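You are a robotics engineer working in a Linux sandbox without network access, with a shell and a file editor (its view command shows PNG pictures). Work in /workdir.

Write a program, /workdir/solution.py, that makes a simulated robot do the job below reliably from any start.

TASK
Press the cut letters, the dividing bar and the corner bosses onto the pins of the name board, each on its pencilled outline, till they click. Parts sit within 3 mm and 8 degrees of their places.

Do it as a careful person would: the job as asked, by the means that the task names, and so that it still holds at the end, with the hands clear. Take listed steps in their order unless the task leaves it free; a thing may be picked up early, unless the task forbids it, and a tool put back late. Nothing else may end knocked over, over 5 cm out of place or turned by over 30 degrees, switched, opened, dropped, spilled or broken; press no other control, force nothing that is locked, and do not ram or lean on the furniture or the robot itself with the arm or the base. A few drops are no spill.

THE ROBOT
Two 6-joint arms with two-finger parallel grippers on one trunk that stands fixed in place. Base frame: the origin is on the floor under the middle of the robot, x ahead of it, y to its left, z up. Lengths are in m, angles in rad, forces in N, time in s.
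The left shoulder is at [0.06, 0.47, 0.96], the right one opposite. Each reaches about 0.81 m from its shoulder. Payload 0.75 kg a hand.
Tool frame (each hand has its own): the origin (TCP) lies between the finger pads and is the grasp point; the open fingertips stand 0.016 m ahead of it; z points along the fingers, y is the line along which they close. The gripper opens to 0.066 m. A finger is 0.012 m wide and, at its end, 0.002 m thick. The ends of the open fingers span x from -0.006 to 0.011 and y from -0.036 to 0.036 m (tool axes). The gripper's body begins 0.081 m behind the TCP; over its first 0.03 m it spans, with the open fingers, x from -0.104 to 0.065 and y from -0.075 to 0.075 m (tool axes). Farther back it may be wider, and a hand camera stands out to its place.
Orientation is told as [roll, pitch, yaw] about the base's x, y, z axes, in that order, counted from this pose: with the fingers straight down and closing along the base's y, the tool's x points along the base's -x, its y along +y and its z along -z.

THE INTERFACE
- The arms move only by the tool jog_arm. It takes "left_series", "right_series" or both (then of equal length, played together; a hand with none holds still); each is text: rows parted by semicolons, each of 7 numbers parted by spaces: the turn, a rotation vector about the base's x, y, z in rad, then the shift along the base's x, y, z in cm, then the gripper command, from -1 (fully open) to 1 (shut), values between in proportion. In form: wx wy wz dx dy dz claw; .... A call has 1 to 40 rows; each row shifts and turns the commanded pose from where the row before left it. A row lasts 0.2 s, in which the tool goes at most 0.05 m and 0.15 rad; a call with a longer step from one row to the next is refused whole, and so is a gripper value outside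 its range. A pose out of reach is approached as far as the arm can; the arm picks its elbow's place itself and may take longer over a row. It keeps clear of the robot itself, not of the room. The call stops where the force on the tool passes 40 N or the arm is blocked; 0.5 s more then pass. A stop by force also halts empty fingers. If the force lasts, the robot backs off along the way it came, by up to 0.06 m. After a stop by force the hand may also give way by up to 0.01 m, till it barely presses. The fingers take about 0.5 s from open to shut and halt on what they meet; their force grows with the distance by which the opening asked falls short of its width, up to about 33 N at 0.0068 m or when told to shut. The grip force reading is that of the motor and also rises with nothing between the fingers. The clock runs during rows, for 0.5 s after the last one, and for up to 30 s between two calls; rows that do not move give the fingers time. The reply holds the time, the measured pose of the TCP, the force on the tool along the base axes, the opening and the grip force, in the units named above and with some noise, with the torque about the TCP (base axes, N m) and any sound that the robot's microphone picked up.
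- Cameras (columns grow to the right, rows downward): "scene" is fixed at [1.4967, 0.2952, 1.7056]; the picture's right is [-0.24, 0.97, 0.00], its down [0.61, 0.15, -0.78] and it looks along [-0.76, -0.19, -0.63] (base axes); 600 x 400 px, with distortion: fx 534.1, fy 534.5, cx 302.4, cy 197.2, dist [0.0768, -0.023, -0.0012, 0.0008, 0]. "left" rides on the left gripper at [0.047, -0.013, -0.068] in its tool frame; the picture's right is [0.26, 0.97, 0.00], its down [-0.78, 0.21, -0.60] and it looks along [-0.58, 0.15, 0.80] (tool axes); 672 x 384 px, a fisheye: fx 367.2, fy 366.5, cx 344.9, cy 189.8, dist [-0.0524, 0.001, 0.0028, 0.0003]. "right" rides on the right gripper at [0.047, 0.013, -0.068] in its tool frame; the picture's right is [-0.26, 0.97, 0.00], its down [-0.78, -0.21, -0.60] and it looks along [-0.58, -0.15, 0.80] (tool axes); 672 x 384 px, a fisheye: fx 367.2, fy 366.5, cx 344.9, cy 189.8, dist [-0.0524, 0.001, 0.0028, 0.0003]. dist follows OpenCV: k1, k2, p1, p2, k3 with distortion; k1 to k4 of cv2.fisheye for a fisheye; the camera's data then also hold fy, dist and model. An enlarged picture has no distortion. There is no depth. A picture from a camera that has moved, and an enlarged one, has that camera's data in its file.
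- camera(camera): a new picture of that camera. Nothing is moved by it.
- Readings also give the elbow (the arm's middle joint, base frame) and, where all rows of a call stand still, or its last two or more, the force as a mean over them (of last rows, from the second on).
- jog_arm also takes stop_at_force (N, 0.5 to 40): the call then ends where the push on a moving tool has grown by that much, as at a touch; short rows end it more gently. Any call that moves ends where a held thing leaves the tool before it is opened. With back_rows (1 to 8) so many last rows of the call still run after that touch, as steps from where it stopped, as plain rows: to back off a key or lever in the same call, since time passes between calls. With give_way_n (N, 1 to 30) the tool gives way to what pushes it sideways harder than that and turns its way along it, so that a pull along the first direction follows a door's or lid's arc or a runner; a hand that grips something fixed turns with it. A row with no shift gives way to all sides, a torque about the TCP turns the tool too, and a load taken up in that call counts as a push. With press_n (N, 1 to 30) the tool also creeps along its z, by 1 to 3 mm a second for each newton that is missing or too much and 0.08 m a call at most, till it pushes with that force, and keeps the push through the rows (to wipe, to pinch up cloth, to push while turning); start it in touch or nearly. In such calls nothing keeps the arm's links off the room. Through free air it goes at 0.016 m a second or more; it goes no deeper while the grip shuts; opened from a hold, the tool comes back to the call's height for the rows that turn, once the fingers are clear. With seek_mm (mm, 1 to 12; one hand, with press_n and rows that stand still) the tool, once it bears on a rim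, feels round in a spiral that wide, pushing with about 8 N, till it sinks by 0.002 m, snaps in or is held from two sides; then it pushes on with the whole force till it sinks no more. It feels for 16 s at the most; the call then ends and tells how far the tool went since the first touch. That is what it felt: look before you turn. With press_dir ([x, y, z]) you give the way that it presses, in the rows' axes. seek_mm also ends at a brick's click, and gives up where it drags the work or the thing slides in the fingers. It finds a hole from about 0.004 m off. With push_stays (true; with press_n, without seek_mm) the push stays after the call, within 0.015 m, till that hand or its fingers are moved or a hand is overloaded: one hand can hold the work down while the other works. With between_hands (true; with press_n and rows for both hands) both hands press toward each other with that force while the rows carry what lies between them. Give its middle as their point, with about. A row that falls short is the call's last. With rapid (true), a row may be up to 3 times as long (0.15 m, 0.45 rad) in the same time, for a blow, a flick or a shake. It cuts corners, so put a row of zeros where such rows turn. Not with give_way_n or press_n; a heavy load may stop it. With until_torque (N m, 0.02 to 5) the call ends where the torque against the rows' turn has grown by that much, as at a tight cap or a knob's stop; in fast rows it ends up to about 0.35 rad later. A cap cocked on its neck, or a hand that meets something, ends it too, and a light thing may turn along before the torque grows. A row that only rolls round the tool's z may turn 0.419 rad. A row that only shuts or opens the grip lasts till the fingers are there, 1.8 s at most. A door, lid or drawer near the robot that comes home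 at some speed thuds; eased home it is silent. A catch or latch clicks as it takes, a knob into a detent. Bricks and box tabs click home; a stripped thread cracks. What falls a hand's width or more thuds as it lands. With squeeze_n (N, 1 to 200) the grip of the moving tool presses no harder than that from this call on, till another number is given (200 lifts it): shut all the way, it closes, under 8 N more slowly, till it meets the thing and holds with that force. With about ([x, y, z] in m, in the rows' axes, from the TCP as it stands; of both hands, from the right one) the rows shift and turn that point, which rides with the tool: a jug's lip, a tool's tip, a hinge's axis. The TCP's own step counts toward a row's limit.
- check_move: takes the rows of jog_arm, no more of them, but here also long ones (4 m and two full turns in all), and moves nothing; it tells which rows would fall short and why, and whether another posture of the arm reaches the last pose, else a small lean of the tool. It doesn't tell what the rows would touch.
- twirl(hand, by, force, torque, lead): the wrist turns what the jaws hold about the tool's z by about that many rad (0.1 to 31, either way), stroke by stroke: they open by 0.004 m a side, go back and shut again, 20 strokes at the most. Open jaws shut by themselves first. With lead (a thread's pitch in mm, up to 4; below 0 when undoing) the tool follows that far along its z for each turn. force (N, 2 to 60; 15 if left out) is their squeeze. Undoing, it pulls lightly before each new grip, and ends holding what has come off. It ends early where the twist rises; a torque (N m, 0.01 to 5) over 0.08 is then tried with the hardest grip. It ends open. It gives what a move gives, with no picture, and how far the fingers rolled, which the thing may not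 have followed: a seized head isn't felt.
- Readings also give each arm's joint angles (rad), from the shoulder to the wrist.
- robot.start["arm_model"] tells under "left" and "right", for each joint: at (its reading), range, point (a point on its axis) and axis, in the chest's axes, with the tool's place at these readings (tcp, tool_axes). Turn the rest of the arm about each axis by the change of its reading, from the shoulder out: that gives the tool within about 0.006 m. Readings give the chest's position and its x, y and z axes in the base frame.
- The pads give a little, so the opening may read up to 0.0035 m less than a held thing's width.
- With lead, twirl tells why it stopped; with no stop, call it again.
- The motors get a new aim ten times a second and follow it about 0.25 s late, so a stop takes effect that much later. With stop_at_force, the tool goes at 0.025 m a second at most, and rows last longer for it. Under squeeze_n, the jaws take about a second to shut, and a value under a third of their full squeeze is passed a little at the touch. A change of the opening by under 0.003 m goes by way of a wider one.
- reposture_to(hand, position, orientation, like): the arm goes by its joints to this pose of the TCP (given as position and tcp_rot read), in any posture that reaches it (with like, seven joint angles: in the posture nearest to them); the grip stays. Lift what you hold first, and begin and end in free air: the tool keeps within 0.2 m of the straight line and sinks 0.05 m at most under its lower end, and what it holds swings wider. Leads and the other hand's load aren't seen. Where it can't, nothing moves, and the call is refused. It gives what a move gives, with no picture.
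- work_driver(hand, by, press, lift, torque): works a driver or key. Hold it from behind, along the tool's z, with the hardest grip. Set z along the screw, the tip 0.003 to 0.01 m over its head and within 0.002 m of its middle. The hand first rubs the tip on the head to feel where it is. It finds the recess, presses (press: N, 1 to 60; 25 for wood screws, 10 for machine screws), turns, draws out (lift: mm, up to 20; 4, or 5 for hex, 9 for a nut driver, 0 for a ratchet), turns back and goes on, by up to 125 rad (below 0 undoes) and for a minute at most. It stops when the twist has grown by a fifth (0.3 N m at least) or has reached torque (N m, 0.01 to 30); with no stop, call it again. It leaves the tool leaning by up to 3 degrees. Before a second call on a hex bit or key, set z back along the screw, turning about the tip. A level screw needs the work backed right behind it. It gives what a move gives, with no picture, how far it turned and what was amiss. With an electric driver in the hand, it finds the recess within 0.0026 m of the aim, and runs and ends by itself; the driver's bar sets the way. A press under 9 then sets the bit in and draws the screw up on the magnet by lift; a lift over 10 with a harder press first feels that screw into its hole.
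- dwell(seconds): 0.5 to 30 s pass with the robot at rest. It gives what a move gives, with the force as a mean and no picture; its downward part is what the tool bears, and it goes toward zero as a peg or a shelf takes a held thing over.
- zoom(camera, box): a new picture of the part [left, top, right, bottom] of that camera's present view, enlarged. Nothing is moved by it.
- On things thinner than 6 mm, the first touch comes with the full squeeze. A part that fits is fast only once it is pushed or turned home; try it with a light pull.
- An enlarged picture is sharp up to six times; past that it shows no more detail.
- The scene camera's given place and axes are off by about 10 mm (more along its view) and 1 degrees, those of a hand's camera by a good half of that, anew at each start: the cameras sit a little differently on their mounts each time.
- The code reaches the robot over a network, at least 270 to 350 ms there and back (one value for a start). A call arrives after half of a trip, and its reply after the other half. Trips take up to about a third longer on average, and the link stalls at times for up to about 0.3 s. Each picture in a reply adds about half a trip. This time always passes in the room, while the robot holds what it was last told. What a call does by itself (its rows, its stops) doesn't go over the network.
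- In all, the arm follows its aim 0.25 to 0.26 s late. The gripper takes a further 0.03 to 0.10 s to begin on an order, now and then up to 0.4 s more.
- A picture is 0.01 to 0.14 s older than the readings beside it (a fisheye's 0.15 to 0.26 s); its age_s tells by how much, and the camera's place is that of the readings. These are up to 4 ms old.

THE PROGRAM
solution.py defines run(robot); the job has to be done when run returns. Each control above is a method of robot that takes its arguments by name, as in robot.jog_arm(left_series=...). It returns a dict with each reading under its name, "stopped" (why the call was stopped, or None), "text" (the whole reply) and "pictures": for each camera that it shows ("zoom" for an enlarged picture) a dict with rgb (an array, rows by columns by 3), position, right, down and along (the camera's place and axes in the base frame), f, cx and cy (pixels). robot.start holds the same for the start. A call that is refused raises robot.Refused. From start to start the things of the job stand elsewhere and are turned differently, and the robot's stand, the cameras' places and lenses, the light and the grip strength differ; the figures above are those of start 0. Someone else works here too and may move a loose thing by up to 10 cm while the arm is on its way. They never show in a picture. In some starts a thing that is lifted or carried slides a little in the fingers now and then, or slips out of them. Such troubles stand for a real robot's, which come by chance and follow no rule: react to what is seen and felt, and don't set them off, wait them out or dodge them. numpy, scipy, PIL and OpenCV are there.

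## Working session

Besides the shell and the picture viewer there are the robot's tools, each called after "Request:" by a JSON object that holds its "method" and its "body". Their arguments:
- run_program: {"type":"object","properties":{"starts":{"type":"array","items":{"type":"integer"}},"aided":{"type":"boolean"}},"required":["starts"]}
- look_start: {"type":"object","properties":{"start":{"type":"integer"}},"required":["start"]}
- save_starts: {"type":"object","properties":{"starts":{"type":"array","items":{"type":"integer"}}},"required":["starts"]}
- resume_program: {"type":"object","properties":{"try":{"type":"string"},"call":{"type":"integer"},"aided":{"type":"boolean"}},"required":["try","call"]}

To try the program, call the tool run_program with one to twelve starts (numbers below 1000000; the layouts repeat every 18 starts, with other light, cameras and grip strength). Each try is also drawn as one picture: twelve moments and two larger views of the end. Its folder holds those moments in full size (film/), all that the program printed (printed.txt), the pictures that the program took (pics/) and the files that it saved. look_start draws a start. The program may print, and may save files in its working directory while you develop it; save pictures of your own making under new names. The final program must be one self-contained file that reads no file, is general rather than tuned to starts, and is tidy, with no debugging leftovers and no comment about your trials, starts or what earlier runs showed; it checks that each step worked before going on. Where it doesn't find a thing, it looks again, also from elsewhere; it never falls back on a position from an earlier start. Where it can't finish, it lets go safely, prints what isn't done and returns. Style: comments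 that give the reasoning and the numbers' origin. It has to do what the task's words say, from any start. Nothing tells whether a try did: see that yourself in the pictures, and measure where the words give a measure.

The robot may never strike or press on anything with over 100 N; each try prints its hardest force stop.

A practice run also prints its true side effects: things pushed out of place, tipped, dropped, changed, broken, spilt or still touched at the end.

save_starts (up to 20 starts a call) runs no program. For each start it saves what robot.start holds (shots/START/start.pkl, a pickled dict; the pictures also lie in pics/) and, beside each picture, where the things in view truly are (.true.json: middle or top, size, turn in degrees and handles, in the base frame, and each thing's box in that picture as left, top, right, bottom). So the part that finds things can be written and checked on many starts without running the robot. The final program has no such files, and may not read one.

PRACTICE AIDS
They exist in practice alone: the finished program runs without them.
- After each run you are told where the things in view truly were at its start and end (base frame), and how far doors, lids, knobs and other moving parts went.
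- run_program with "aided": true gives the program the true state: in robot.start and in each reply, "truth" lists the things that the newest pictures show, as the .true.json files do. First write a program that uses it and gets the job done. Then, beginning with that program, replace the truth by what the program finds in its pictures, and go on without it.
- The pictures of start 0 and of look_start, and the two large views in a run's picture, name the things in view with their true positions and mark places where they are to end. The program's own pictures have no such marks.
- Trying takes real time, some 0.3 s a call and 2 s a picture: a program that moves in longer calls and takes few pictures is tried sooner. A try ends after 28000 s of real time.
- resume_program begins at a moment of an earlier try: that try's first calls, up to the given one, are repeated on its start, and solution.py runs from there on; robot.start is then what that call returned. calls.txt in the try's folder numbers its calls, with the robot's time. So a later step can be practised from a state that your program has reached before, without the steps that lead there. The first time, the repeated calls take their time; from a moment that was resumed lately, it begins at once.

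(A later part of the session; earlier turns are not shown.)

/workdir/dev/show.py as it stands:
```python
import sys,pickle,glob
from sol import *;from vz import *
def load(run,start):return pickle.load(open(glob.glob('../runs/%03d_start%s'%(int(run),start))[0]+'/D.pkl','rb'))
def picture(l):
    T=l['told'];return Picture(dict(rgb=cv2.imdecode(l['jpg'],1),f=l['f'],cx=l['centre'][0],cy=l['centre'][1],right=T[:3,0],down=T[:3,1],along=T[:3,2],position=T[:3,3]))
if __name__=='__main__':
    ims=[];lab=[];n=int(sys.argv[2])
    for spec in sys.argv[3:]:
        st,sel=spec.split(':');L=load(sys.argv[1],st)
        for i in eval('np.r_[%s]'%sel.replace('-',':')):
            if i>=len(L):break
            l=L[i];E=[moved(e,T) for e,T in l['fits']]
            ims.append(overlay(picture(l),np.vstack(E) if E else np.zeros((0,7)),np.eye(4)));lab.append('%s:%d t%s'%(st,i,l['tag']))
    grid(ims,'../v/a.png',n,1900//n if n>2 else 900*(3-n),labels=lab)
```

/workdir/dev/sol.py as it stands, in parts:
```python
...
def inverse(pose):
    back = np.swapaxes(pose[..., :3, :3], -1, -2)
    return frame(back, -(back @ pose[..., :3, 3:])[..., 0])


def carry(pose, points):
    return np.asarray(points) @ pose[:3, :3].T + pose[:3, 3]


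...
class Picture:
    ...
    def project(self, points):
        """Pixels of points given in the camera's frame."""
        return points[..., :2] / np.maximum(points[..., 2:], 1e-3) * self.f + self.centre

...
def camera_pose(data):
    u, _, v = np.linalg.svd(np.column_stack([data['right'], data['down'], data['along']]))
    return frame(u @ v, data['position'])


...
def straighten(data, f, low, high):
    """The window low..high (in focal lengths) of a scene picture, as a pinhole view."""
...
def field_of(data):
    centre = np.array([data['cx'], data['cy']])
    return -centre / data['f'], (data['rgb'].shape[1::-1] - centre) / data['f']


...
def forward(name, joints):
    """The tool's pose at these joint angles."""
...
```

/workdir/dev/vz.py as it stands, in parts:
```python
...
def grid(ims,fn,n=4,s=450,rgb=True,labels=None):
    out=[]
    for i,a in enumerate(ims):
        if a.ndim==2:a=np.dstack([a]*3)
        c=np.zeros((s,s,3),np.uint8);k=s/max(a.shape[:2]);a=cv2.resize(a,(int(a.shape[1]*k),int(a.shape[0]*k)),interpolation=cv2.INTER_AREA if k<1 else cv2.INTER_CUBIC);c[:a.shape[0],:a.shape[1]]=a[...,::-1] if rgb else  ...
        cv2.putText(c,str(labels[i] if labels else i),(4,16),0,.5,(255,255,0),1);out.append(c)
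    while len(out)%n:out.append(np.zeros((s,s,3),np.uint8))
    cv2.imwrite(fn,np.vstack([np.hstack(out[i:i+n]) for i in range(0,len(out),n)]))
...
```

View /workdir/v/a.png

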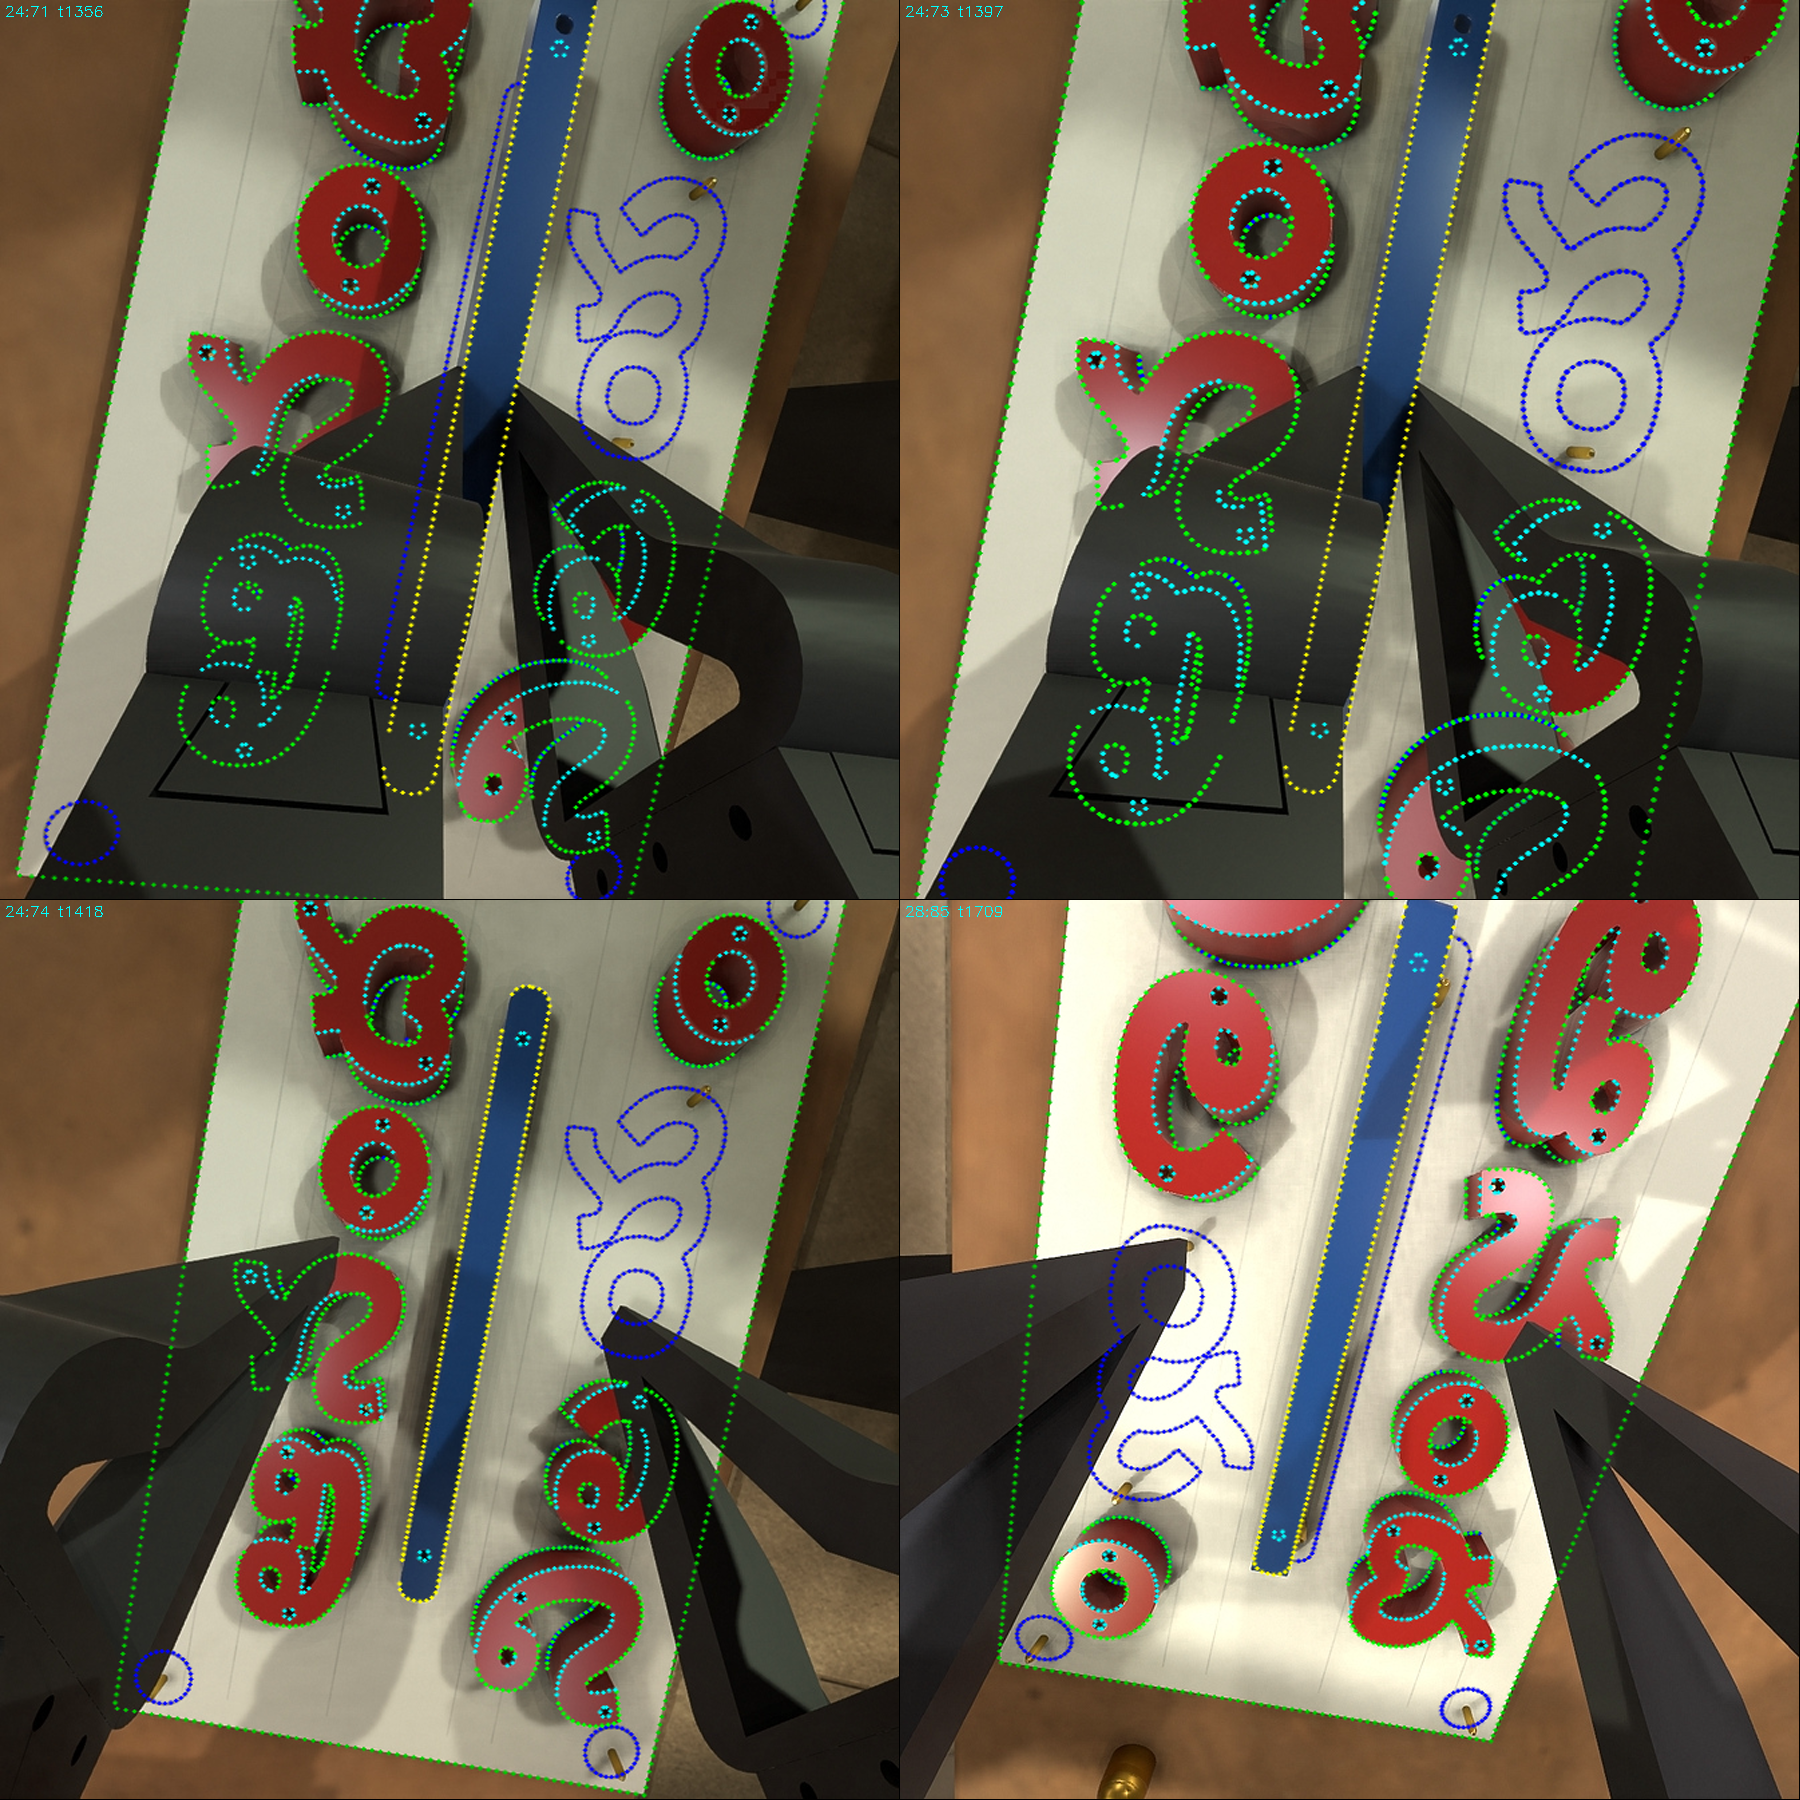

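```bash
cd /workdir && awk '$1>=2696 && $1<=2816' runs/016_start21/trace.txt | cut -c1-170; cat runs/016_start21/printed.txt | tail -22 | cut -c1-200; cat dev/sol.py dev/build.py
```

```text
 2696      pic 162
 2696       fit [4] 0.90 78 [-0.04  0.02 -0.   -1.34  0.69 -0.64]
 2696       fit [0, 1, 2, 4, 6] 0.75 215 [-0.14  0.13 -0.16 -1.25 -0.87  0.69]
 2696     FINAL [-0.16 -0.12  0.16 -0.06 -0.34 -0.81]
 2696  carry_out ===== right boss cost 0.1 place 12 from [ 528.78 -264.52  742.08] to [146. -80.   0.] lean 30 real 3410
 2708   take 
 2715      pic 163
 2715       search [4] 0.97 84 [ 0.    0.06  0.01 -1.9  -0.7  -0.74]
 2720      settled 3 [-0.   -1.32  1.14] sag [ 1. 32.  6.  1. -3.  2.] F [ 9.6  5.9 -3.4]
 2726      settled 4 [2.41 1.11 2.75] sag [ 0. 26.  7.  1. -7. -2.] F [12.6  8.2 -4.2]
 2726    !! take the fingers did not get down beside the boss
 2726   !! carry_out the fingers did not get down beside the boss
 2726  make_safe 
 2726   release 
 2729  scene 
 2736  take_stock 
 2736    stock [('bar', 332, -141, 741, 131), ('boss', 529, -265, 742, 0), ('boss', 313, -24, 742, 0)] missing [] board [  409.38   188.52   754.22 -1616.06]
 2736    pic 164
 2736  carry_out ===== right boss cost 0.1 place 12 from [ 528.83 -264.52  742.15] to [146. -80.   0.] lean 30 real 3470
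 2736   take 
 2758      pic 165
 2758       search [4] 0.97 84 [ 0.01  0.06  0.   -1.83 -0.62 -0.69]
 2764      settled 3 [ 0.19 -0.47  1.64] sag [ 2. 35.  0.  2.  1.  3.] F [ 7.   4.1 -5.4]
 2768      settled 4 [-0.97 -0.42  0.42] sag [ 1. 27.  4.  3. -2.  0.] F [-8.6 -5.4  3. ]
 2770     opening 17.7 of 19.0 held-grip [-0.32 -0.1  -0.    0.26 -1.36  0.43]
 2770   carry_to 
 2779      settled 1 [ 0.19 -0.62 -3.72] sag [ 0. 29.  6.  2. -2.  3.] F [ 0.2 -0.2  2.5]
 2779   thread_on 
 2779    line_up 
 2779       pic 166
 2779        fit [4] 0.93 52 [ 0.02 -0.02  0.   -0.55  1.    1.17]
 2779        fit [0, 1, 2, 4, 6] 0.57 338 [ 0.02  0.01 -0.15 -0.65  0.79 -0.2 ]
 2779        search [0, 1, 2, 4, 6] 0.57 338 [ 0.02 -0.03 -0.15 -0.65  0.8  -0.26]
 2779        fit [0, 1, 2, 4, 6] 0.57 338 [ 0.02  0.01 -0.15 -0.65  0.79 -0.19]
 2779       REL [ 0.62 -0.31  0.31  0.33  1.78 29.86] q [ 1.24  0.86  1.16 -0.52  0.99 -1.61]
 2785       settled 3 [-0.79 -1.73 -1.99] sag [ 1. 19.  3.  2. -2.  3.] F [2.4 7.6 9.7]
 2787     !! line_up the right arm fell short
 2787    !! thread_on the right arm fell short
 2787   !! carry_out the right arm fell short
 2787  make_safe 
 2787   carry_to 
 2796      settled 1 [-1.26 -1.71 -2.12] sag [ 2. 25.  4.  0. -0.  3.] F [-3.3 -2.2  2.9]
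 2796   lay_down 
 2800      settled 3 [0.46 0.18 2.47] sag [ 1. 28.  4.  2. -2.  5.] F [ 5.8  3.7 -5. ]
 2803      settled 2 [-0.29 -0.66 -1.84] sag [ 1. 22.  4.  2.  1.  5.] F [-7.1 -3.9  5.9]
 2803    release 
 2806   release 
 2809  scene 
 2816  take_stock 
 2816    stock [('bar', 332, -141, 741, 131), ('boss', 530, -264, 742, 0), ('boss', 313, -24, 742, 0)] missing [] board [  409.78   188.92   754.18 -1617.79]
 2816    pic 167
 2816  carry_out ===== right boss cost 0.1 place 12 from [ 530.14 -264.11  742.13] to [146. -80.   0.] lean 30 real 3563
 2816   take 
Trying again: the bar did not go onto its pins.
Trying again: the bar did not go onto its pins.
Letting go where it is: the left arm is badly placed for the next move.
Trying again: the bar did not go onto its pins.
Trying again: the bar did not go onto its pins.
Trying again: the bar did not go onto its pins.
Trying again: the bar did not go onto its pins.
Trying again: the fingers did not get down beside the boss.
Trying again: the right arm fell short.
Trying again: the right arm fell short.
Trying again: the right arm fell short.
Trying again: the right arm fell short.
Trying again: the right arm fell short.
Not pressed on: bar, boss, boss.
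sim 3133 real 4070
import itertools

import cv2
import numpy as np
from scipy import ndimage
from scipy.spatial.transform import Rotation

MM = 1e-3
DEG = np.pi / 180
UP = np.array([0.0, 0.0, 1.0])


# ---------------------------------------------------------------------------------------------
# Frames. A pose is a 4 x 4 matrix; a small change of one is [turn (3), shift (3)] in its own axes.
# ---------------------------------------------------------------------------------------------

def frame(rotation=np.eye(3), position=(0, 0, 0)):
    rotation, position = np.asarray(rotation), np.asarray(position)
    pose = np.zeros(np.broadcast_shapes(rotation.shape[:-2], position.shape[:-1]) + (4, 4))
    pose[..., :3, :3], pose[..., :3, 3], pose[..., 3, 3] = rotation, position, 1
    return pose


def about(axis, angle):
    """Rotation about axis 0, 1 or 2; the angle may be an array."""
    i, j = (axis + 1) % 3, (axis + 2) % 3
    rotation = np.zeros(np.shape(angle) + (3, 3))
    rotation[..., axis, axis] = 1
    rotation[..., i, i] = rotation[..., j, j] = np.cos(angle)
    rotation[..., j, i], rotation[..., i, j] = np.sin(angle), -np.sin(angle)
    return rotation


def level(x, y, z=0.0, yaw=0.0):
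    return frame(about(2, yaw), (x, y, z))


def shifted(pose, shift):
    """The pose moved along the axes of the frame that it is given in."""
    return frame(pose[..., :3, :3], pose[..., :3, 3] + shift)


def inverse(pose):
    back = np.swapaxes(pose[..., :3, :3], -1, -2)
    return frame(back, -(back @ pose[..., :3, 3:])[..., 0])


def carry(pose, points):
    return np.asarray(points) @ pose[:3, :3].T + pose[:3, 3]


def carry_all(poses, points):
    """The same points under each of many poses."""
    return points @ np.swapaxes(poses[..., :3, :3], -1, -2) + poses[..., None, :3, 3]


def turn_of(rotation):
    return Rotation.from_matrix(rotation).as_rotvec()


def turned(vector):
    return Rotation.from_rotvec(vector).as_matrix()


def yaw_of(pose):
    return np.arctan2(pose[..., 1, 0], pose[..., 0, 0])


def tilt_of(pose):
    return np.arccos(np.clip(pose[2, 2], -1, 1))


def nudge(change):
    return frame(turned(change[:3]), change[3:])


def change_between(a, b):
    step = inverse(a) @ b
    return np.r_[turn_of(step[:3, :3]), step[:3, 3]]


def adjoint(pose):
    """Carries a small change of the child frame over into the parent's axes."""
    rotation = pose[:3, :3]
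    return np.block([[rotation, np.zeros((3, 3))],
                     [np.cross(pose[:3, 3], rotation.T).T, rotation]])


def spread(turn, shift):
    """Covariance of a pose from its standard deviations (one number or three of each)."""
    return np.diag(np.r_[np.broadcast_to(turn, 3), np.broadcast_to(shift, 3)] ** 2.0)


def fuse(*estimates):
    """The weighted mean of several (pose, covariance)."""
    first = estimates[0][0]
    weights = [np.linalg.inv(cov) for _, cov in estimates]
    cov = np.linalg.inv(sum(weights))
    pull = sum(w @ change_between(first, pose) for w, (pose, _) in zip(weights, estimates))
    return first @ nudge(cov @ pull), cov


def unit(vectors):
    return vectors / (np.linalg.norm(vectors, axis=-1, keepdims=True) + 1e-12)


def ramp(value, low, high):
    return np.clip((value - low) / (high - low), 0, 1)


def wrap(angle):
    return (angle + np.pi) % (2 * np.pi) - np.pi


# ---------------------------------------------------------------------------------------------
# The drawing of the name board and its parts, measured from enlarged pictures of the pencilled
# outlines and pins, scaled by the board's 320 x 190 mm. The board's frame lies in the middle of its
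# top face, x along the writing; a part's frame lies in the middle of its underside.
# ---------------------------------------------------------------------------------------------

BOARD_HALF = np.array([160, 95]) * MM
BOARD_THICKNESS = 12 * MM
PART_HEIGHT = 12 * MM
PIN_HEIGHT, PIN_RADIUS = 9.5 * MM, 1.5 * MM

# Pin holes in mm; outlines in tenths of a mm, the outer one anticlockwise, inner ones clockwise.
LETTERS = {
    'aa': dict(
        holes=[(-25.5, -0.4), (25.7, 8.8)],
        loops=[
            '-294,76 -298,58 -300,35 -298,-7 -289,-47 -273,-79 -254,-102 -216,-132 -179,-150 '
            '-133,-164 -98,-172 -8,-180 76,-180 130,-175 177,-167 195,-162 217,-153 239,-142 '
            '254,-133 275,-111 284,-95 288,-84 291,-60 289,-36 284,-25 271,-5 269,1 271,6 283,19 '
            '290,29 297,46 301,69 301,88 298,99 286,127 272,146 247,163 220,174 196,179 178,180 '
            '142,180 124,178 90,170 74,163 59,153 46,140 40,131 34,114 32,97 32,79 35,67 46,46 '
            '54,37 50,30 26,29 -23,30 -26,35 -22,64 -24,94 -29,112 -39,134 -55,152 -75,165 '
            '-97,175 -120,180 -150,180 -180,178 -197,173 -229,158 -253,140 -269,123 -284,98',
            '-180,-31 -176,-28 -135,-30 -99,-25 -82,-19 -66,-11 -42,6 -36,4 -34,-2 -34,-38 '
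            '-32,-43 -27,-46 -10,-48 123,-47 177,-44 179,-50 179,-56 175,-62 160,-71 142,-77 '
            '125,-81 77,-86 -31,-86 -79,-81 -125,-69 -153,-57 -169,-48 -181,-36',
            '130,91 138,99 149,103 167,105 185,101 194,94 201,84 202,71 200,59 193,49 183,41 '
            '171,40 153,45 137,55 130,64 126,75 126,81',
            '-190,73 -181,89 -172,97 -161,102 -149,104 -137,103 -126,98 -119,88 -117,76 -120,63 '
            '-127,53 -138,46 -156,44 -175,45 -192,51 -194,56',
        ]),
    'na': dict(
        holes=[(-20.5, -20.7), (13.0, 21.1)],
        loops=[
            '171,254 161,259 150,259 120,254 92,245 72,233 53,219 36,202 -34,119 -43,111 -54,105 '
            '-66,104 -77,107 -86,115 -94,131 -100,155 -105,165 -111,166 -187,148 -203,143 '
            '-206,139 -206,128 -201,111 -191,89 -171,59 -158,46 -148,40 -126,30 -97,24 -25,23 '
            '28,16 62,4 98,-17 111,-30 123,-43 137,-69 144,-92 146,-122 144,-134 140,-146 '
            '133,-155 128,-159 111,-165 99,-166 87,-164 71,-157 56,-146 -22,-72 -41,-58 -62,-46 '
            '-91,-38 -114,-34 -162,-35 -185,-42 -206,-52 -220,-62 -233,-75 -247,-94 -253,-111 '
            '-256,-122 -257,-158 -254,-187 -240,-240 -232,-255 -228,-260 -222,-259 -124,-229 '
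            '-121,-223 -123,-217 -140,-186 -145,-169 -147,-157 -146,-145 -141,-135 -133,-128 '
            '-127,-126 -116,-127 -101,-136 -48,-193 -11,-224 26,-244 60,-255 84,-259 114,-259 '
            '138,-257 161,-252 178,-246 199,-234 213,-223 226,-210 236,-195 247,-174 255,-139 '
            '258,-121 258,-91 255,-67 244,-33 237,-16 225,4 215,19 197,35 170,58 123,83 77,99 '
            '72,102 72,108 83,121 104,143 118,154 145,166 175,171 177,177 175,231 173,249',
        ]),
    'da': dict(
        holes=[(-17.9, -19.8), (18.4, 21.3)],
        loops=[
            '221,259 198,258 168,253 146,245 120,230 84,198 24,124 11,111 1,104 -5,102 -17,103 '
            '-23,105 -32,113 -42,129 -51,163 -55,166 -78,162 -153,142 -156,137 -156,131 -146,102 '
            '-136,81 -138,75 -187,42 -204,25 -216,12 -232,-14 -242,-36 -247,-53 -253,-88 '
            '-254,-136 -247,-172 -231,-204 -220,-219 -208,-232 -182,-248 -159,-256 -130,-259 '
            '-94,-258 -70,-254 -42,-242 -22,-228 -6,-212 0,-210 27,-232 48,-245 59,-250 94,-257 '
            '130,-258 154,-255 182,-246 197,-236 220,-216 230,-202 242,-181 247,-164 253,-129 '
            '253,-87 243,-41 233,-19 221,2 211,16 195,33 172,52 147,68 114,83 110,89 113,95 '
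            '140,127 166,152 187,163 228,173 230,178 228,238 226,250',
            '135,-62 139,-79 141,-97 141,-115 139,-132 135,-144 129,-153 124,-157 114,-162 '
            '101,-165 89,-164 83,-163 73,-156 61,-142 54,-125 52,-114 44,-107 -46,-107 -51,-110 '
            '-60,-139 -66,-149 -80,-161 -92,-164 -110,-164 -121,-160 -131,-152 -139,-136 '
            '-142,-112 -141,-87 -138,-70 -129,-47 -116,-28 -102,-15 -77,0 -60,7 -25,13 11,15 '
            '29,13 64,6 91,-7 110,-22 124,-40',
        ]),
    'ni': dict(
        holes=[(-20.7, -20.3), (12.3, 14.7)],
        loops=[
            '-154,228 -168,217 -179,203 -187,187 -191,170 -191,123 -183,101 -173,86 -160,74 '
            '-145,64 -134,59 -105,52 -87,49 -69,49 -34,54 -11,64 8,78 15,88 24,104 28,116 32,138 '
            '37,141 43,139 71,116 91,94 117,54 128,33 141,-7 150,-55 151,-73 149,-115 146,-126 '
            '142,-138 130,-152 120,-158 108,-161 96,-161 84,-159 67,-153 52,-144 -15,-76 -49,-51 '
            '-65,-42 -93,-34 -123,-30 -159,-31 -194,-39 -214,-51 -232,-66 -252,-95 -260,-117 '
            '-262,-159 -260,-183 -242,-234 -237,-244 -230,-254 -224,-254 -149,-231 -127,-222 '
            '-125,-216 -144,-178 -149,-155 -149,-143 -146,-132 -138,-125 -133,-123 -121,-123 '
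            '-105,-131 -79,-157 -60,-179 -25,-212 16,-237 38,-247 61,-252 85,-255 115,-255 '
            '133,-253 157,-248 174,-242 195,-231 210,-220 223,-208 230,-198 242,-177 249,-161 '
            '255,-137 259,-113 262,-84 262,-59 255,-12 238,52 218,95 199,126 188,141 156,176 '
            '113,209 76,229 31,245 -16,253 -82,254 -100,251 -122,244 -139,237',
            '-102,162 -98,166 -87,171 -63,173 -57,172 -50,162 -48,149 -49,143 -55,133 -66,126 '
            '-78,124 -90,125 -101,131 -107,141 -107,152',
        ]),
    'la': dict(
        holes=[(-21.0, 3.3), (21.0, -2.6)],
        loops=[
            '-238,97 -251,51 -254,33 -254,15 -252,-8 -249,-26 -243,-49 -236,-65 -214,-101 '
            '-202,-114 -188,-126 -148,-151 -132,-158 -109,-166 -56,-177 -8,-180 52,-179 105,-170 '
            '122,-166 156,-153 191,-131 206,-120 218,-107 229,-93 244,-67 250,-50 255,-26 254,28 '
            '250,51 239,79 216,114 200,132 162,161 136,176 130,177 125,175 119,165 100,141 87,121 '
            '75,101 73,95 74,90 114,64 122,55 133,41 140,24 143,13 144,-6 141,-24 135,-40 128,-50 '
            '119,-59 99,-71 70,-81 35,-87 11,-88 -19,-87 -55,-83 -83,-74 -105,-65 -125,-51 '
            '-136,-37 -136,-32 -132,-28 -102,-31 -78,-30 -54,-27 -31,-21 -15,-14 1,-4 13,9 23,24 '
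            '30,41 33,59 33,83 30,101 23,117 10,138 -2,151 -22,165 -44,174 -79,180 -115,179 '
            '-144,173 -172,162 -202,143 -226,117',
            '-142,76 -133,91 -123,98 -112,102 -100,104 -88,102 -78,95 -74,84 -73,72 -76,60 -83,51 '
            '-89,47 -100,44 -119,43 -137,47 -142,49 -146,53 -146,59',
        ]),
    'ya': dict(
        holes=[(-40.7, -5.6), (40.7, -12.2)],
        loops=[
            '449,-78 443,-49 433,-21 418,4 399,28 383,46 351,72 311,98 305,100 299,98 244,20 '
            '244,13 248,9 278,-11 292,-22 309,-39 326,-63 334,-79 339,-103 339,-126 334,-143 '
            '328,-153 313,-162 295,-165 277,-164 260,-159 244,-151 224,-137 207,-121 204,-115 '
            '203,-91 198,-62 183,-23 174,-8 152,21 127,47 118,54 116,60 118,66 144,91 178,133 '
            '196,149 211,159 233,166 257,170 261,174 261,197 257,251 255,256 251,259 239,260 '
            '221,258 198,253 175,245 155,233 132,214 115,197 51,118 42,110 31,104 19,103 8,106 '
            '-1,113 -12,134 -20,163 -26,166 -43,163 -118,143 -122,138 -123,132 -120,115 -102,77 '
            '-92,62 -97,58 -100,53 -114,64 -145,82 -173,93 -202,100 -256,102 -292,100 -315,96 '
            '-349,84 -370,73 -385,62 -407,43 -419,29 -431,8 -441,-13 -448,-36 -450,-60 -449,-114 '
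            '-444,-143 -438,-160 -430,-176 -412,-200 -380,-227 -354,-241 -331,-249 -314,-254 '
            '-266,-259 -206,-257 -165,-248 -149,-242 -127,-231 -93,-207 -87,-206 -76,-211 '
< truncated lines 293-1782 >
..."Bring the holes over the pins, 2 mm above their tips."""
        shape = self.part.shape
        goal = self.measure(home)
        self.settle_at(shifted(goal, 22 * MM * UP) @ inverse(self.held), 3)
        self.settle_at(shifted(goal, 16 * MM * UP) @ inverse(self.held), 1)
        for _ in range(3):
            for _ in range(14):
                beside, heights = misfit(shape, goal, self.tool() @ self.held)
                if beside < 0.4 * MM and heights.min() < PIN_HEIGHT + 2.5 * MM:
                    break
                self.creep(goal, np.clip(heights.min() - PIN_HEIGHT - 2 * MM, 0, 0.9 * MM))
            goal = self.measure(home)
            if misfit(shape, goal, self.tool() @ self.held)[0] < 0.8 * MM:
                break
        return goal

    def thread_on(self, home):
        """Lower the part onto its pins; tell whether they are in its holes.

        A hole finds its pin from 0.7 mm off. Where the part rests on the tips instead, it is
        measured again and then led round in a ring under a light touch.
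        """
        shape, goal = self.part.shape, self.line_up(home)
        free = np.mean([self.arm.force[2], 2.5])        # friction reads as 2 to 3 N on the way down
        for x, y in [(0, 0), (0, 0), *ellipse(0.9 * MM, 0.9 * MM, 6)]:
            aim, bearing = goal @ level(x, y), 0
            for _ in range(20):
                beside, heights = misfit(shape, aim, self.tool() @ self.held)
                touching = self.arm.force[2] > free + 3
                bearing += touching
                if heights.min() < 2.5 * MM or bearing > (2 if beside < 0.3 * MM else 7):
                    break
                at_tips = heights.min() > PIN_HEIGHT - MM and beside > 0.45 * MM
                self.creep(aim, 0 if touching else 0.3 * MM if at_tips else 0.9 * MM)
            if (x, y) == (0, 0) or heights.max() < ENGAGED + MM:
                self.survey.loosen_board(0.5 * MM, 0.2 * DEG)
                goal = self.measure(home)
                beside, heights = misfit(shape, goal, self.tool() @ self.held)
                if heights.max() < ENGAGED and beside < 1.5 * MM:
                    return True
                if heights.min() < ENGAGED and beside > 2.5 * MM:       # down beside the pins
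                    return False
        return False

    def press(self):
        """Push straight down, harder and harder, till it clicks; tell whether it did.

        The joints act as springs, so each is given the extra angle that its share of the force needs.
        """
        arm = self.arm
        clicks, aim, per_newton = arm.clicks, arm.aim, -self.slopes()[5] / Arm.STIFFNESS
        for force in range(2, MOST_PRESS + 1, 2):
            arm.play([aim + force * per_newton])
            if arm.clicks > clicks or arm.force[2] > MOST_PRESS:
                break
        for share in (0.6, 0.3):
            arm.play([aim + share * force * per_newton])
        self.survey.loosen_board(MM, 0.5 * DEG)

    def inspect(self, shape, home):
        """Look at a part that has been let go on the board: its pose, and its place's."""
        self.arm.open_to(FULL_OPENING)
        picture = self.look(shape is BAR)
        camera = self.survey.camera(self.arm)
        result = fit(picture, shape.model, inverse(camera) @ self.survey.board() @ home,
                     spread(0.1 * DEG if shape is BOSS else 2 * DEG, 3 * MM), (3, 2, 1, 0.5, 0.25))
        goal = self.see_board(picture, [Part(shape, result.pose)]) @ home
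        if result.share < 0.35:
            raise Trouble(f'the {self.arm.name} camera shows no {shape.name} on its outline')
        return self.survey.camera(self.arm) @ result.pose, goal


# ---------------------------------------------------------------------------------------------
# The job.
# ---------------------------------------------------------------------------------------------

class Job:
    MOST_TROUBLES = 6       # with one shape, before it is given up

    def __init__(self, robot):
        self.robot, self.survey = robot, Survey()
        self.bench = Bench(self.survey, [Arm(robot, name) for name in SENSE])
        self.hands = {arm: Hand(arm, self.bench) for arm in self.bench.arms}
        self.scene_camera = camera_pose(robot.start['pictures']['scene'])
        self.slid = np.zeros(3)
        self.troubles = dict.fromkeys(SHAPES.values(), 0)

    def use(self, arm):
        """The hand of this arm, with the other one out of the way."""
        for other, hand in self.hands.items():
            if other is not arm:
                hand.park()
        return self.hands[arm]

    def missing(self):
        """The shapes of parts that are neither seated nor known to lie anywhere."""
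        shapes = [shape for index, (shape, _) in enumerate(PLACES) if index not in self.bench.seated]
        for part in self.bench.loose:
            shapes.remove(part.shape)
        return shapes

    # ---- Finding the board and the parts

    def scene(self, whole_bench):
        """A sharp scene picture with the arms out of the way, and the board's pose in that camera."""
        for hand in self.hands.values():
            hand.park()
        for _ in range(3):
            plain = self.robot.camera(camera='scene')['pictures']['scene']
            guesses = board_guesses(straighten(plain, plain['f'], *field_of(plain))[0], self.scene_camera)[:2]
            if whole_bench:
                guesses.insert(0, self.survey.board())
                spots = grid_points(20 * MM, self.survey.table()).reshape(-1, 3)
                reach = np.min([np.linalg.norm(spots - shoulder, axis=1) for shoulder in SHOULDER.values()], 0)
                spots = spots[(reach < 0.81) & (spots[:, 0] > 0.22)]
            elif guesses:
                spots = np.vstack([carry(guess, BOARD_EDGES[::20, :3] * 1.1) for guess in guesses])
            else:
                continue
            picture = sharp_scene(self.robot, plain, spots)
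            seen = find_board(picture, self.scene_camera, guesses, list(self.bench.seated.values()))
            if seen is not None:
                return picture, seen
        raise Trouble('the scene camera shows no board')

    def prepare(self):
        """Find the board, and bring both arms and the scene camera into agreement about it."""
        for arm in self.hands:
            arm.take_up_again()     # the first command isn't quite the pose that is read
            arm.travel(Arm.PARKED, arm.told[2, 3] - 30 * MM)
        for _ in range(3):
            _, before = self.scene(False)
            board = self.scene_camera @ before
            self.survey.state[Survey.BOARD] = *board[:3, 3], yaw_of(board)
            self.survey.loosen_board(15 * MM, 1.5 * DEG, 12 * MM)
            try:
                for arm in self.hands:
                    self.use(arm).calibrate()
                picture, seen = self.scene(True)
                if np.linalg.norm(change_between(before, seen)[3:5]) < 3 * MM:
                    self.scene_camera = self.survey.board() @ inverse(seen)
                    return self.take_stock(picture, seen)
            except Trouble as trouble:
                print(f'Looking for the board again: {trouble}.')
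        raise Trouble('the board could not be measured')

    def take_stock(self, picture, seen):
        """Find all parts that aren't seated, and what else stands about."""
        bench, board = self.bench, self.scene_camera @ seen
        if np.linalg.norm((board - self.survey.board())[:2, 3]) > 5 * MM or abs(
                wrap(yaw_of(board) - yaw_of(self.survey.board()))) > 1.5 * DEG:
            self.survey.move_board(board, 4 * MM, DEG)
        board = self.survey.board()
        bench.loose = []
        bench.loose = find_parts(picture, self.scene_camera, board, self.missing(), bench.seated_parts())
        parts = bench.loose + bench.seated_parts()
        paint(bench.table_top, [hull_of(np.vstack([board_outline(board)] + [part.outlines()[0] for part in parts]))], 1)
        bench.clutter = map_clutter(picture, self.scene_camera, board, parts, bench.table_top)

    def look_around(self):
        """Look for missing parts with the hands' cameras, from high over the bench."""
        for arm, bearing, radius in itertools.product(self.hands, (0.0, 0.6, -0.4), (0.4, 0.58)):
            if not self.missing():
                return
            hand, heading = self.use(arm), SENSE[arm.name] * bearing
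            spot = SHOULDER[arm.name][:2] + radius * np.array([np.cos(heading), np.sin(heading)])
            arm.set_opening(FULL_OPENING)
            hand.travel(hand.joints_for(frame(leaning(heading + 0.6, 30 * DEG), (*spot, self.survey.table() + 0.17))))
            self.bench.loose += find_parts(hand.look(), self.survey.camera(arm), self.survey.board(),
                                           self.missing(), self.bench.loose + self.bench.seated_parts())

    # ---- One part

    def on_its_pins(self, shape, pose):
        """The place, and its pose on the board, whose pins a part at this pose is over; else None."""
        for place, turn in itertools.product(self.bench.free_places(shape), shape.turns):
            home = PLACES[place][1] @ level(0, 0, 0, turn)
            off = change_between(self.survey.board() @ home, pose)
            if np.linalg.norm(off[3:5]) < 2.5 * MM and abs(off[2]) < 3 * DEG and off[5] < ENGAGED + MM:
                return place, home
        return None

    def seat(self, hand, leg):
        """Thread the held part on and press it home, then see that it lies right."""
        shape, clicks = leg.part.shape, hand.arm.clicks
        again = self.on_its_pins(shape, leg.start)
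        place, home = again or (leg.place, leg.goal)
        if not again:
            hand.carry_to(self.survey.board() @ home, 24 * MM)
            for _ in range(2):
                if hand.thread_on(home):
                    break
                hand.rise(14 * MM)
            else:
                raise Trouble(f'the {shape.name} did not go onto its pins')
        if hand.arm.clicks == clicks:
            hand.press()
        clicked = hand.arm.clicks > clicks
        if clicked:
            self.bench.loose.remove(leg.part)
            self.bench.seated[place] = Part(shape, home)
            self.draw_nearer(hand)
        hand.release()
        if clicked:
            del self.bench.seated[place]
            self.bench.loose.append(leg.part)
        leg.part.pose, goal = hand.inspect(shape, home)
        beside, heights = misfit(shape, goal, leg.part.pose)
        # One that had clicked before stays silent, so after a second full press its height decides.
        if beside > 2 * MM or heights.mean() > (3 if clicked else 1.2) * MM or not (clicked or again):
            raise Trouble(f'the {shape.name} lies {beside / MM:.1f} mm beside its pins and '
                          f'{heights.mean() / MM:.1f} mm high, {"after" if clicked else "with no"} click')
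        self.bench.loose.remove(leg.part)
        self.bench.seated[place] = Part(shape, home)

    def draw_nearer(self, hand):
        """Where far places are barely in reach, slide the board by the part that has just clicked."""
        shift = None if hand.part.shape is BOSS else self.bench.best_slide(self.slid, hand.tool()[:3, 3])
        if shift is not None:
            start = hand.tool()
            hand.arm.glide(hand.joints_for(shifted(start, shift - MM * UP)), 3 * MM)
            shift = (hand.tool() - start)[:3, 3] * (1, 1, 0)
            self.slid += shift
            self.survey.move_board(shifted(self.survey.board(), shift), 3 * MM, 2 * DEG)

    def carry_out(self, leg):
        hand = self.use(leg.arm)
        hand.take(leg)
        if leg.place is not None or self.on_its_pins(leg.part.shape, leg.start):
            return self.seat(hand, leg)
        goal = self.survey.board() @ leg.goal
        hand.carry_to(goal, 24 * MM)
        if over_board(self.survey.board(), goal[:3, 3]):
            goal = hand.measure(leg.goal)
        else:
            hand.see_held(hand.look(leg.part.shape is BAR))
        hand.lay_down(goal)

    def make_safe(self, hand, spot):
        """After trouble: put back what is still held, open the fingers and rise."""
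        try:
            if hand.part and hand.arm.opening > 4 * MM:
                hand.carry_to(spot, 24 * MM)
                hand.lay_down(spot)
        except Trouble as trouble:
            print(f'Letting go where it is: {trouble}.')
        hand.release()

    # ---- All parts

    def finish_kind(self, kind):
        """Seat all parts of one kind. After any trouble, things are found anew and planned anew."""
        def pending(shape):
            return shape.kind == kind and self.troubles[shape] < self.MOST_TROUBLES

        for _ in range(80):
            if not any(pending(shape) and self.bench.free_places(shape) for shape in self.troubles):
                return
            parts = [part for part in self.bench.loose if pending(part.shape)]
            leg = self.bench.next_leg(parts) if parts else None
            if leg and leg.cost < NO_GOOD:
                try:
                    self.carry_out(leg)
                    continue
                except Trouble as trouble:
                    print(f'Trying again: {trouble}.')
                    self.troubles[leg.part.shape] += 1
                    self.make_safe(self.hands[leg.arm], leg.start)
            else:
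                print('Looking again: a part is missing or out of reach.')
                for shape in self.troubles:
                    self.troubles[shape] += 3 * (pending(shape) and bool(self.bench.free_places(shape)))
            self.take_stock(*self.scene(True))
            if any(map(pending, self.missing())):
                self.look_around()

    def report(self):
        left = [shape.name for index, (shape, _) in enumerate(PLACES) if index not in self.bench.seated]
        print(f'Not pressed on: {", ".join(left)}.' if left else 'All 13 parts are pressed on.')


def run(robot):
    job = Job(robot)
    try:
        job.prepare()
        for kind in (RED, BLUE, BRASS):     # letters, bar, bosses: the order that the task names
            job.finish_kind(kind)
    except (Trouble, robot.Refused) as trouble:
        print(f'Giving up: {trouble}.')
    for hand in job.hands.values():
        try:
            if hand.part:
                hand.release()
            hand.park()
        except (Trouble, robot.Refused) as trouble:
            print(f'The {hand.arm.name} arm is not parked: {trouble}.')
    job.report()
import glob,sys,os
os.chdir(os.path.dirname(os.path.abspath(__file__)))
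open('../src/20_shapes.py','w').write(open('../src/20_shapes.py.in').read().replace('@LETTERS@',open('letters.txt').read()))
s=''.join(open(f).read() for f in sorted(glob.glob('../src/*.py')))
open('sol.py','w').write(s)
if len(sys.argv)>1:
    open('../solution.py','w').write((s+''.join(open(f).read() for f in sys.argv[1:] if f!='final')).rstrip()+'\n')
```

```bash
cd /workdir/dev && cat > q1.py <<'E'
from show import *
np.set_printoptions(suppress=True,precision=2,linewidth=200)
for st,t0,t1 in ((28,873,950),(24,626,760),(28,1290,1335)):
    L=load(16,st)
    for i,l in enumerate(L):
        if l['tag'].isdigit() and t0<=int(l['tag'])<=t1:
            j=l['joints'];T=forward(l['arm'],j)
            print(st,i,l['tag'],l['arm'],j,l['state'][:6],l['f'],l['centre'],'tool',T[:3,3],T[:3,2])
E
python3 q1.py; cat p5.py
```

```text
28 52 876 left [ 0.1   0.69  1.55  0.15  1.35 -0.07] [ 0.02 -0.    0.01 -0.09  0.06  0.09] 537.0 [329.8 359.7] tool [0.44 0.4  0.79] [-0.44 -0.11 -0.89]
28 54 937 left [ 0.07  0.61  1.61  0.13  1.28 -0.05] [ 0.02 -0.    0.01 -0.09  0.06  0.09] 537.0 [329.8 359.7] tool [0.45 0.42 0.8 ] [-0.36 -0.1  -0.93]
24 40 636 left [ 0.47  0.82  1.28 -0.38  1.37 -0.86] [ 0.01 -0.01 -0.01 -0.04  0.03  0.03] 537.0 [329.8 359.7] tool [0.51 0.33 0.79] [-0.09  0.46 -0.89]
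24 42 695 left [ 0.46  0.83  1.28 -0.38  1.37 -0.86] [ 0.01 -0.01 -0.01 -0.04  0.03  0.03] 537.0 [329.8 359.7] tool [0.5  0.33 0.79] [-0.11  0.46 -0.88]
24 44 735 left [ 0.37  0.88  1.19 -0.44  1.33 -1.04] [ 0.01 -0.01 -0.01 -0.04  0.03  0.03] 537.0 [329.8 359.7] tool [0.55 0.37 0.79] [-0.05  0.46 -0.88]
28 66 1294 left [-0.26  0.77  1.34  0.14  1.39 -0.  ] [ 0.02 -0.    0.01 -0.09  0.06  0.09] 537.0 [329.8 359.7] tool [0.49 0.56 0.8 ] [-0.29 -0.22 -0.93]
import pickle,sys,time
from sol import *
np.set_printoptions(suppress=True,linewidth=200,precision=2)
class A:
    def __init__(s,n):s.name=n
for n in eval(sys.argv[1]):
    B,F,H,_,top=pickle.load(open('/tmp/map%d.pkl'%n,'rb'));t0=time.time()
    sv=Survey();sv.state[sv.BOARD]=*B[:3,3],yaw_of(B);b=Bench(sv,[A('left'),A('right')])
    b.loose=[Part(SHAPES[k],p) for k,p in F];b.clutter=np.float32(H);b.table_top=np.float32(top);o='';slid=np.zeros(3)
    for kind in (RED,BLUE,BRASS):
        for it in range(30):
            parts=[p for p in b.loose if p.shape.kind==kind]
            if not parts:break
            leg=b.next_leg(parts);sh=leg.part.shape
            if leg.cost>NO_GOOD:o+=' FAIL:'+sh.name;b.loose.remove(leg.part);continue
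            if leg.place is None:
                leg.part.pose=sv.board()@leg.goal;o+=' %s:%s>%.0f%s'%(leg.arm.name[0],sh.name,leg.cost,'TBL'[round(leg.goal[2,3]/.012)+1])
            else:
                q=sv.joints_for(leg.arm,sv.board()@leg.goal@leg.grip)
                b.loose.remove(leg.part);b.seated[leg.place]=Part(sh,leg.goal);o+=' %s:%s=%.0f'%(leg.arm.name[0],sh.name,leg.cost)+('(e%.1f)'%q[2] if q[2]<1.05 else '')
                if kind!=BRASS:
                    s=b.best_slide(slid,(sv.board()@leg.goal@leg.grip)[:3,3])
                    if s is not None:slid+=s;sv.move_board(shifted(sv.board(),s),0,0);o+=' SLIDE%s'%(s[:2]*1e3)
    print(n,o,'%.0fs'%(time.time()-t0),flush=True)
```

```bash
cd /workdir && ls runs/016_start21/film; grep -n "278[0-9]\.\|2779\." runs/016_start21/calls.txt; cd dev && python3 show.py 016 2 21:164,166
```

```text
00_0s.png
01_108s.png
02_233s.png
03_447s.png
04_844s.png
05_1154s.png
06_1407s.png
07_1806s.png
08_2311s.png
09_2737s.png
10_2975s.png
11_3140s.png
1844:1844 2782.0 s jog_arm
1845:1845 2783.4 s jog_arm
1846:1846 2785.0 s jog_arm
1847:1847 2786.2 s jog_arm
1848:1848 2787.3 s reposture_to
1849:1849 2788.9 s jog_arm
```

View /workdir/runs/016_start21/film.png

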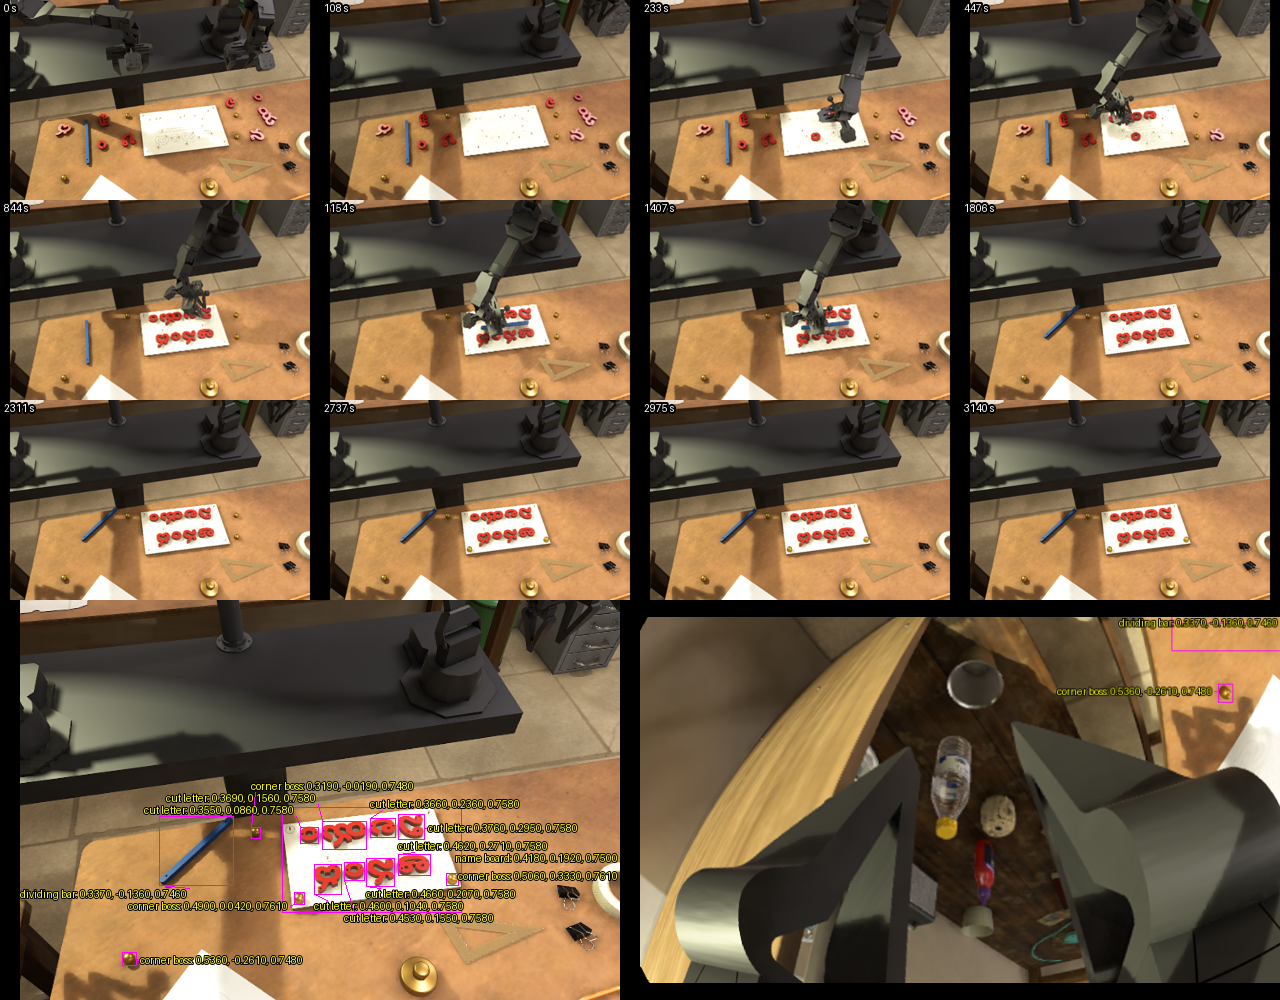

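```bash
cd /workdir/dev && ls ../shots | tr '\n' ' '; cat > q2.py <<'E'
import pickle
from sol import *;from vz import *
ims=[]
for n in (0,1,3,5,8,12):
    s=pickle.load(open('../shots/%d/start.pkl'%n,'rb'));d=s['pictures']['scene']
    p,_=straighten(d,d['f']*1.6,field_of(d)[0],field_of(d)[1]*(1,0.3));im=np.uint8(np.clip(p.rgb*1.5,0,255)).copy();C=inverse(camera_pose(d))
    def line(a,b,c):
        u=p.project(carry(C,np.array([a,b])));cv2.line(im,tuple(np.int32(u[0]).tolist()),tuple(np.int32(u[1]).tolist()),c,1)
    for x,c in ((0.18,(255,0,0)),(0.22,(0,255,0)),(0.26,(0,255,255))):
        line((x,-.62,.833),(x,.62,.833),c)
    line((.22,.62,.833),(.22,.62,.793),(255,255,0));line((.22,.62,.833),(-.1,.62,.833),(255,255,0))
    ims.append(im)
    if n==0:print({k:v for k,v in s.items() if k not in('pictures','arm_model','text')}.keys())
grid(ims,'../v/a.png',2,950)
E
python3 q2.py
```

```text
0 1 10 11 12 13 14 15 16 17 2 3 4 5 6 7 8 9 dict_keys(['stopped', 'time', 'left_position', 'left_tcp_rot', 'left_force', 'left_wrist_torque', 'left_grip_width', 'left_finger_force', 'left_joint angles', 'left_elbow', 'right_position', 'right_tcp_rot', 'right_force', 'right_wrist_torque', 'right_grip_width', 'right_finger_force', 'right_joint angles', 'right_elbow', 'chest position', 'chest axes'])
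```

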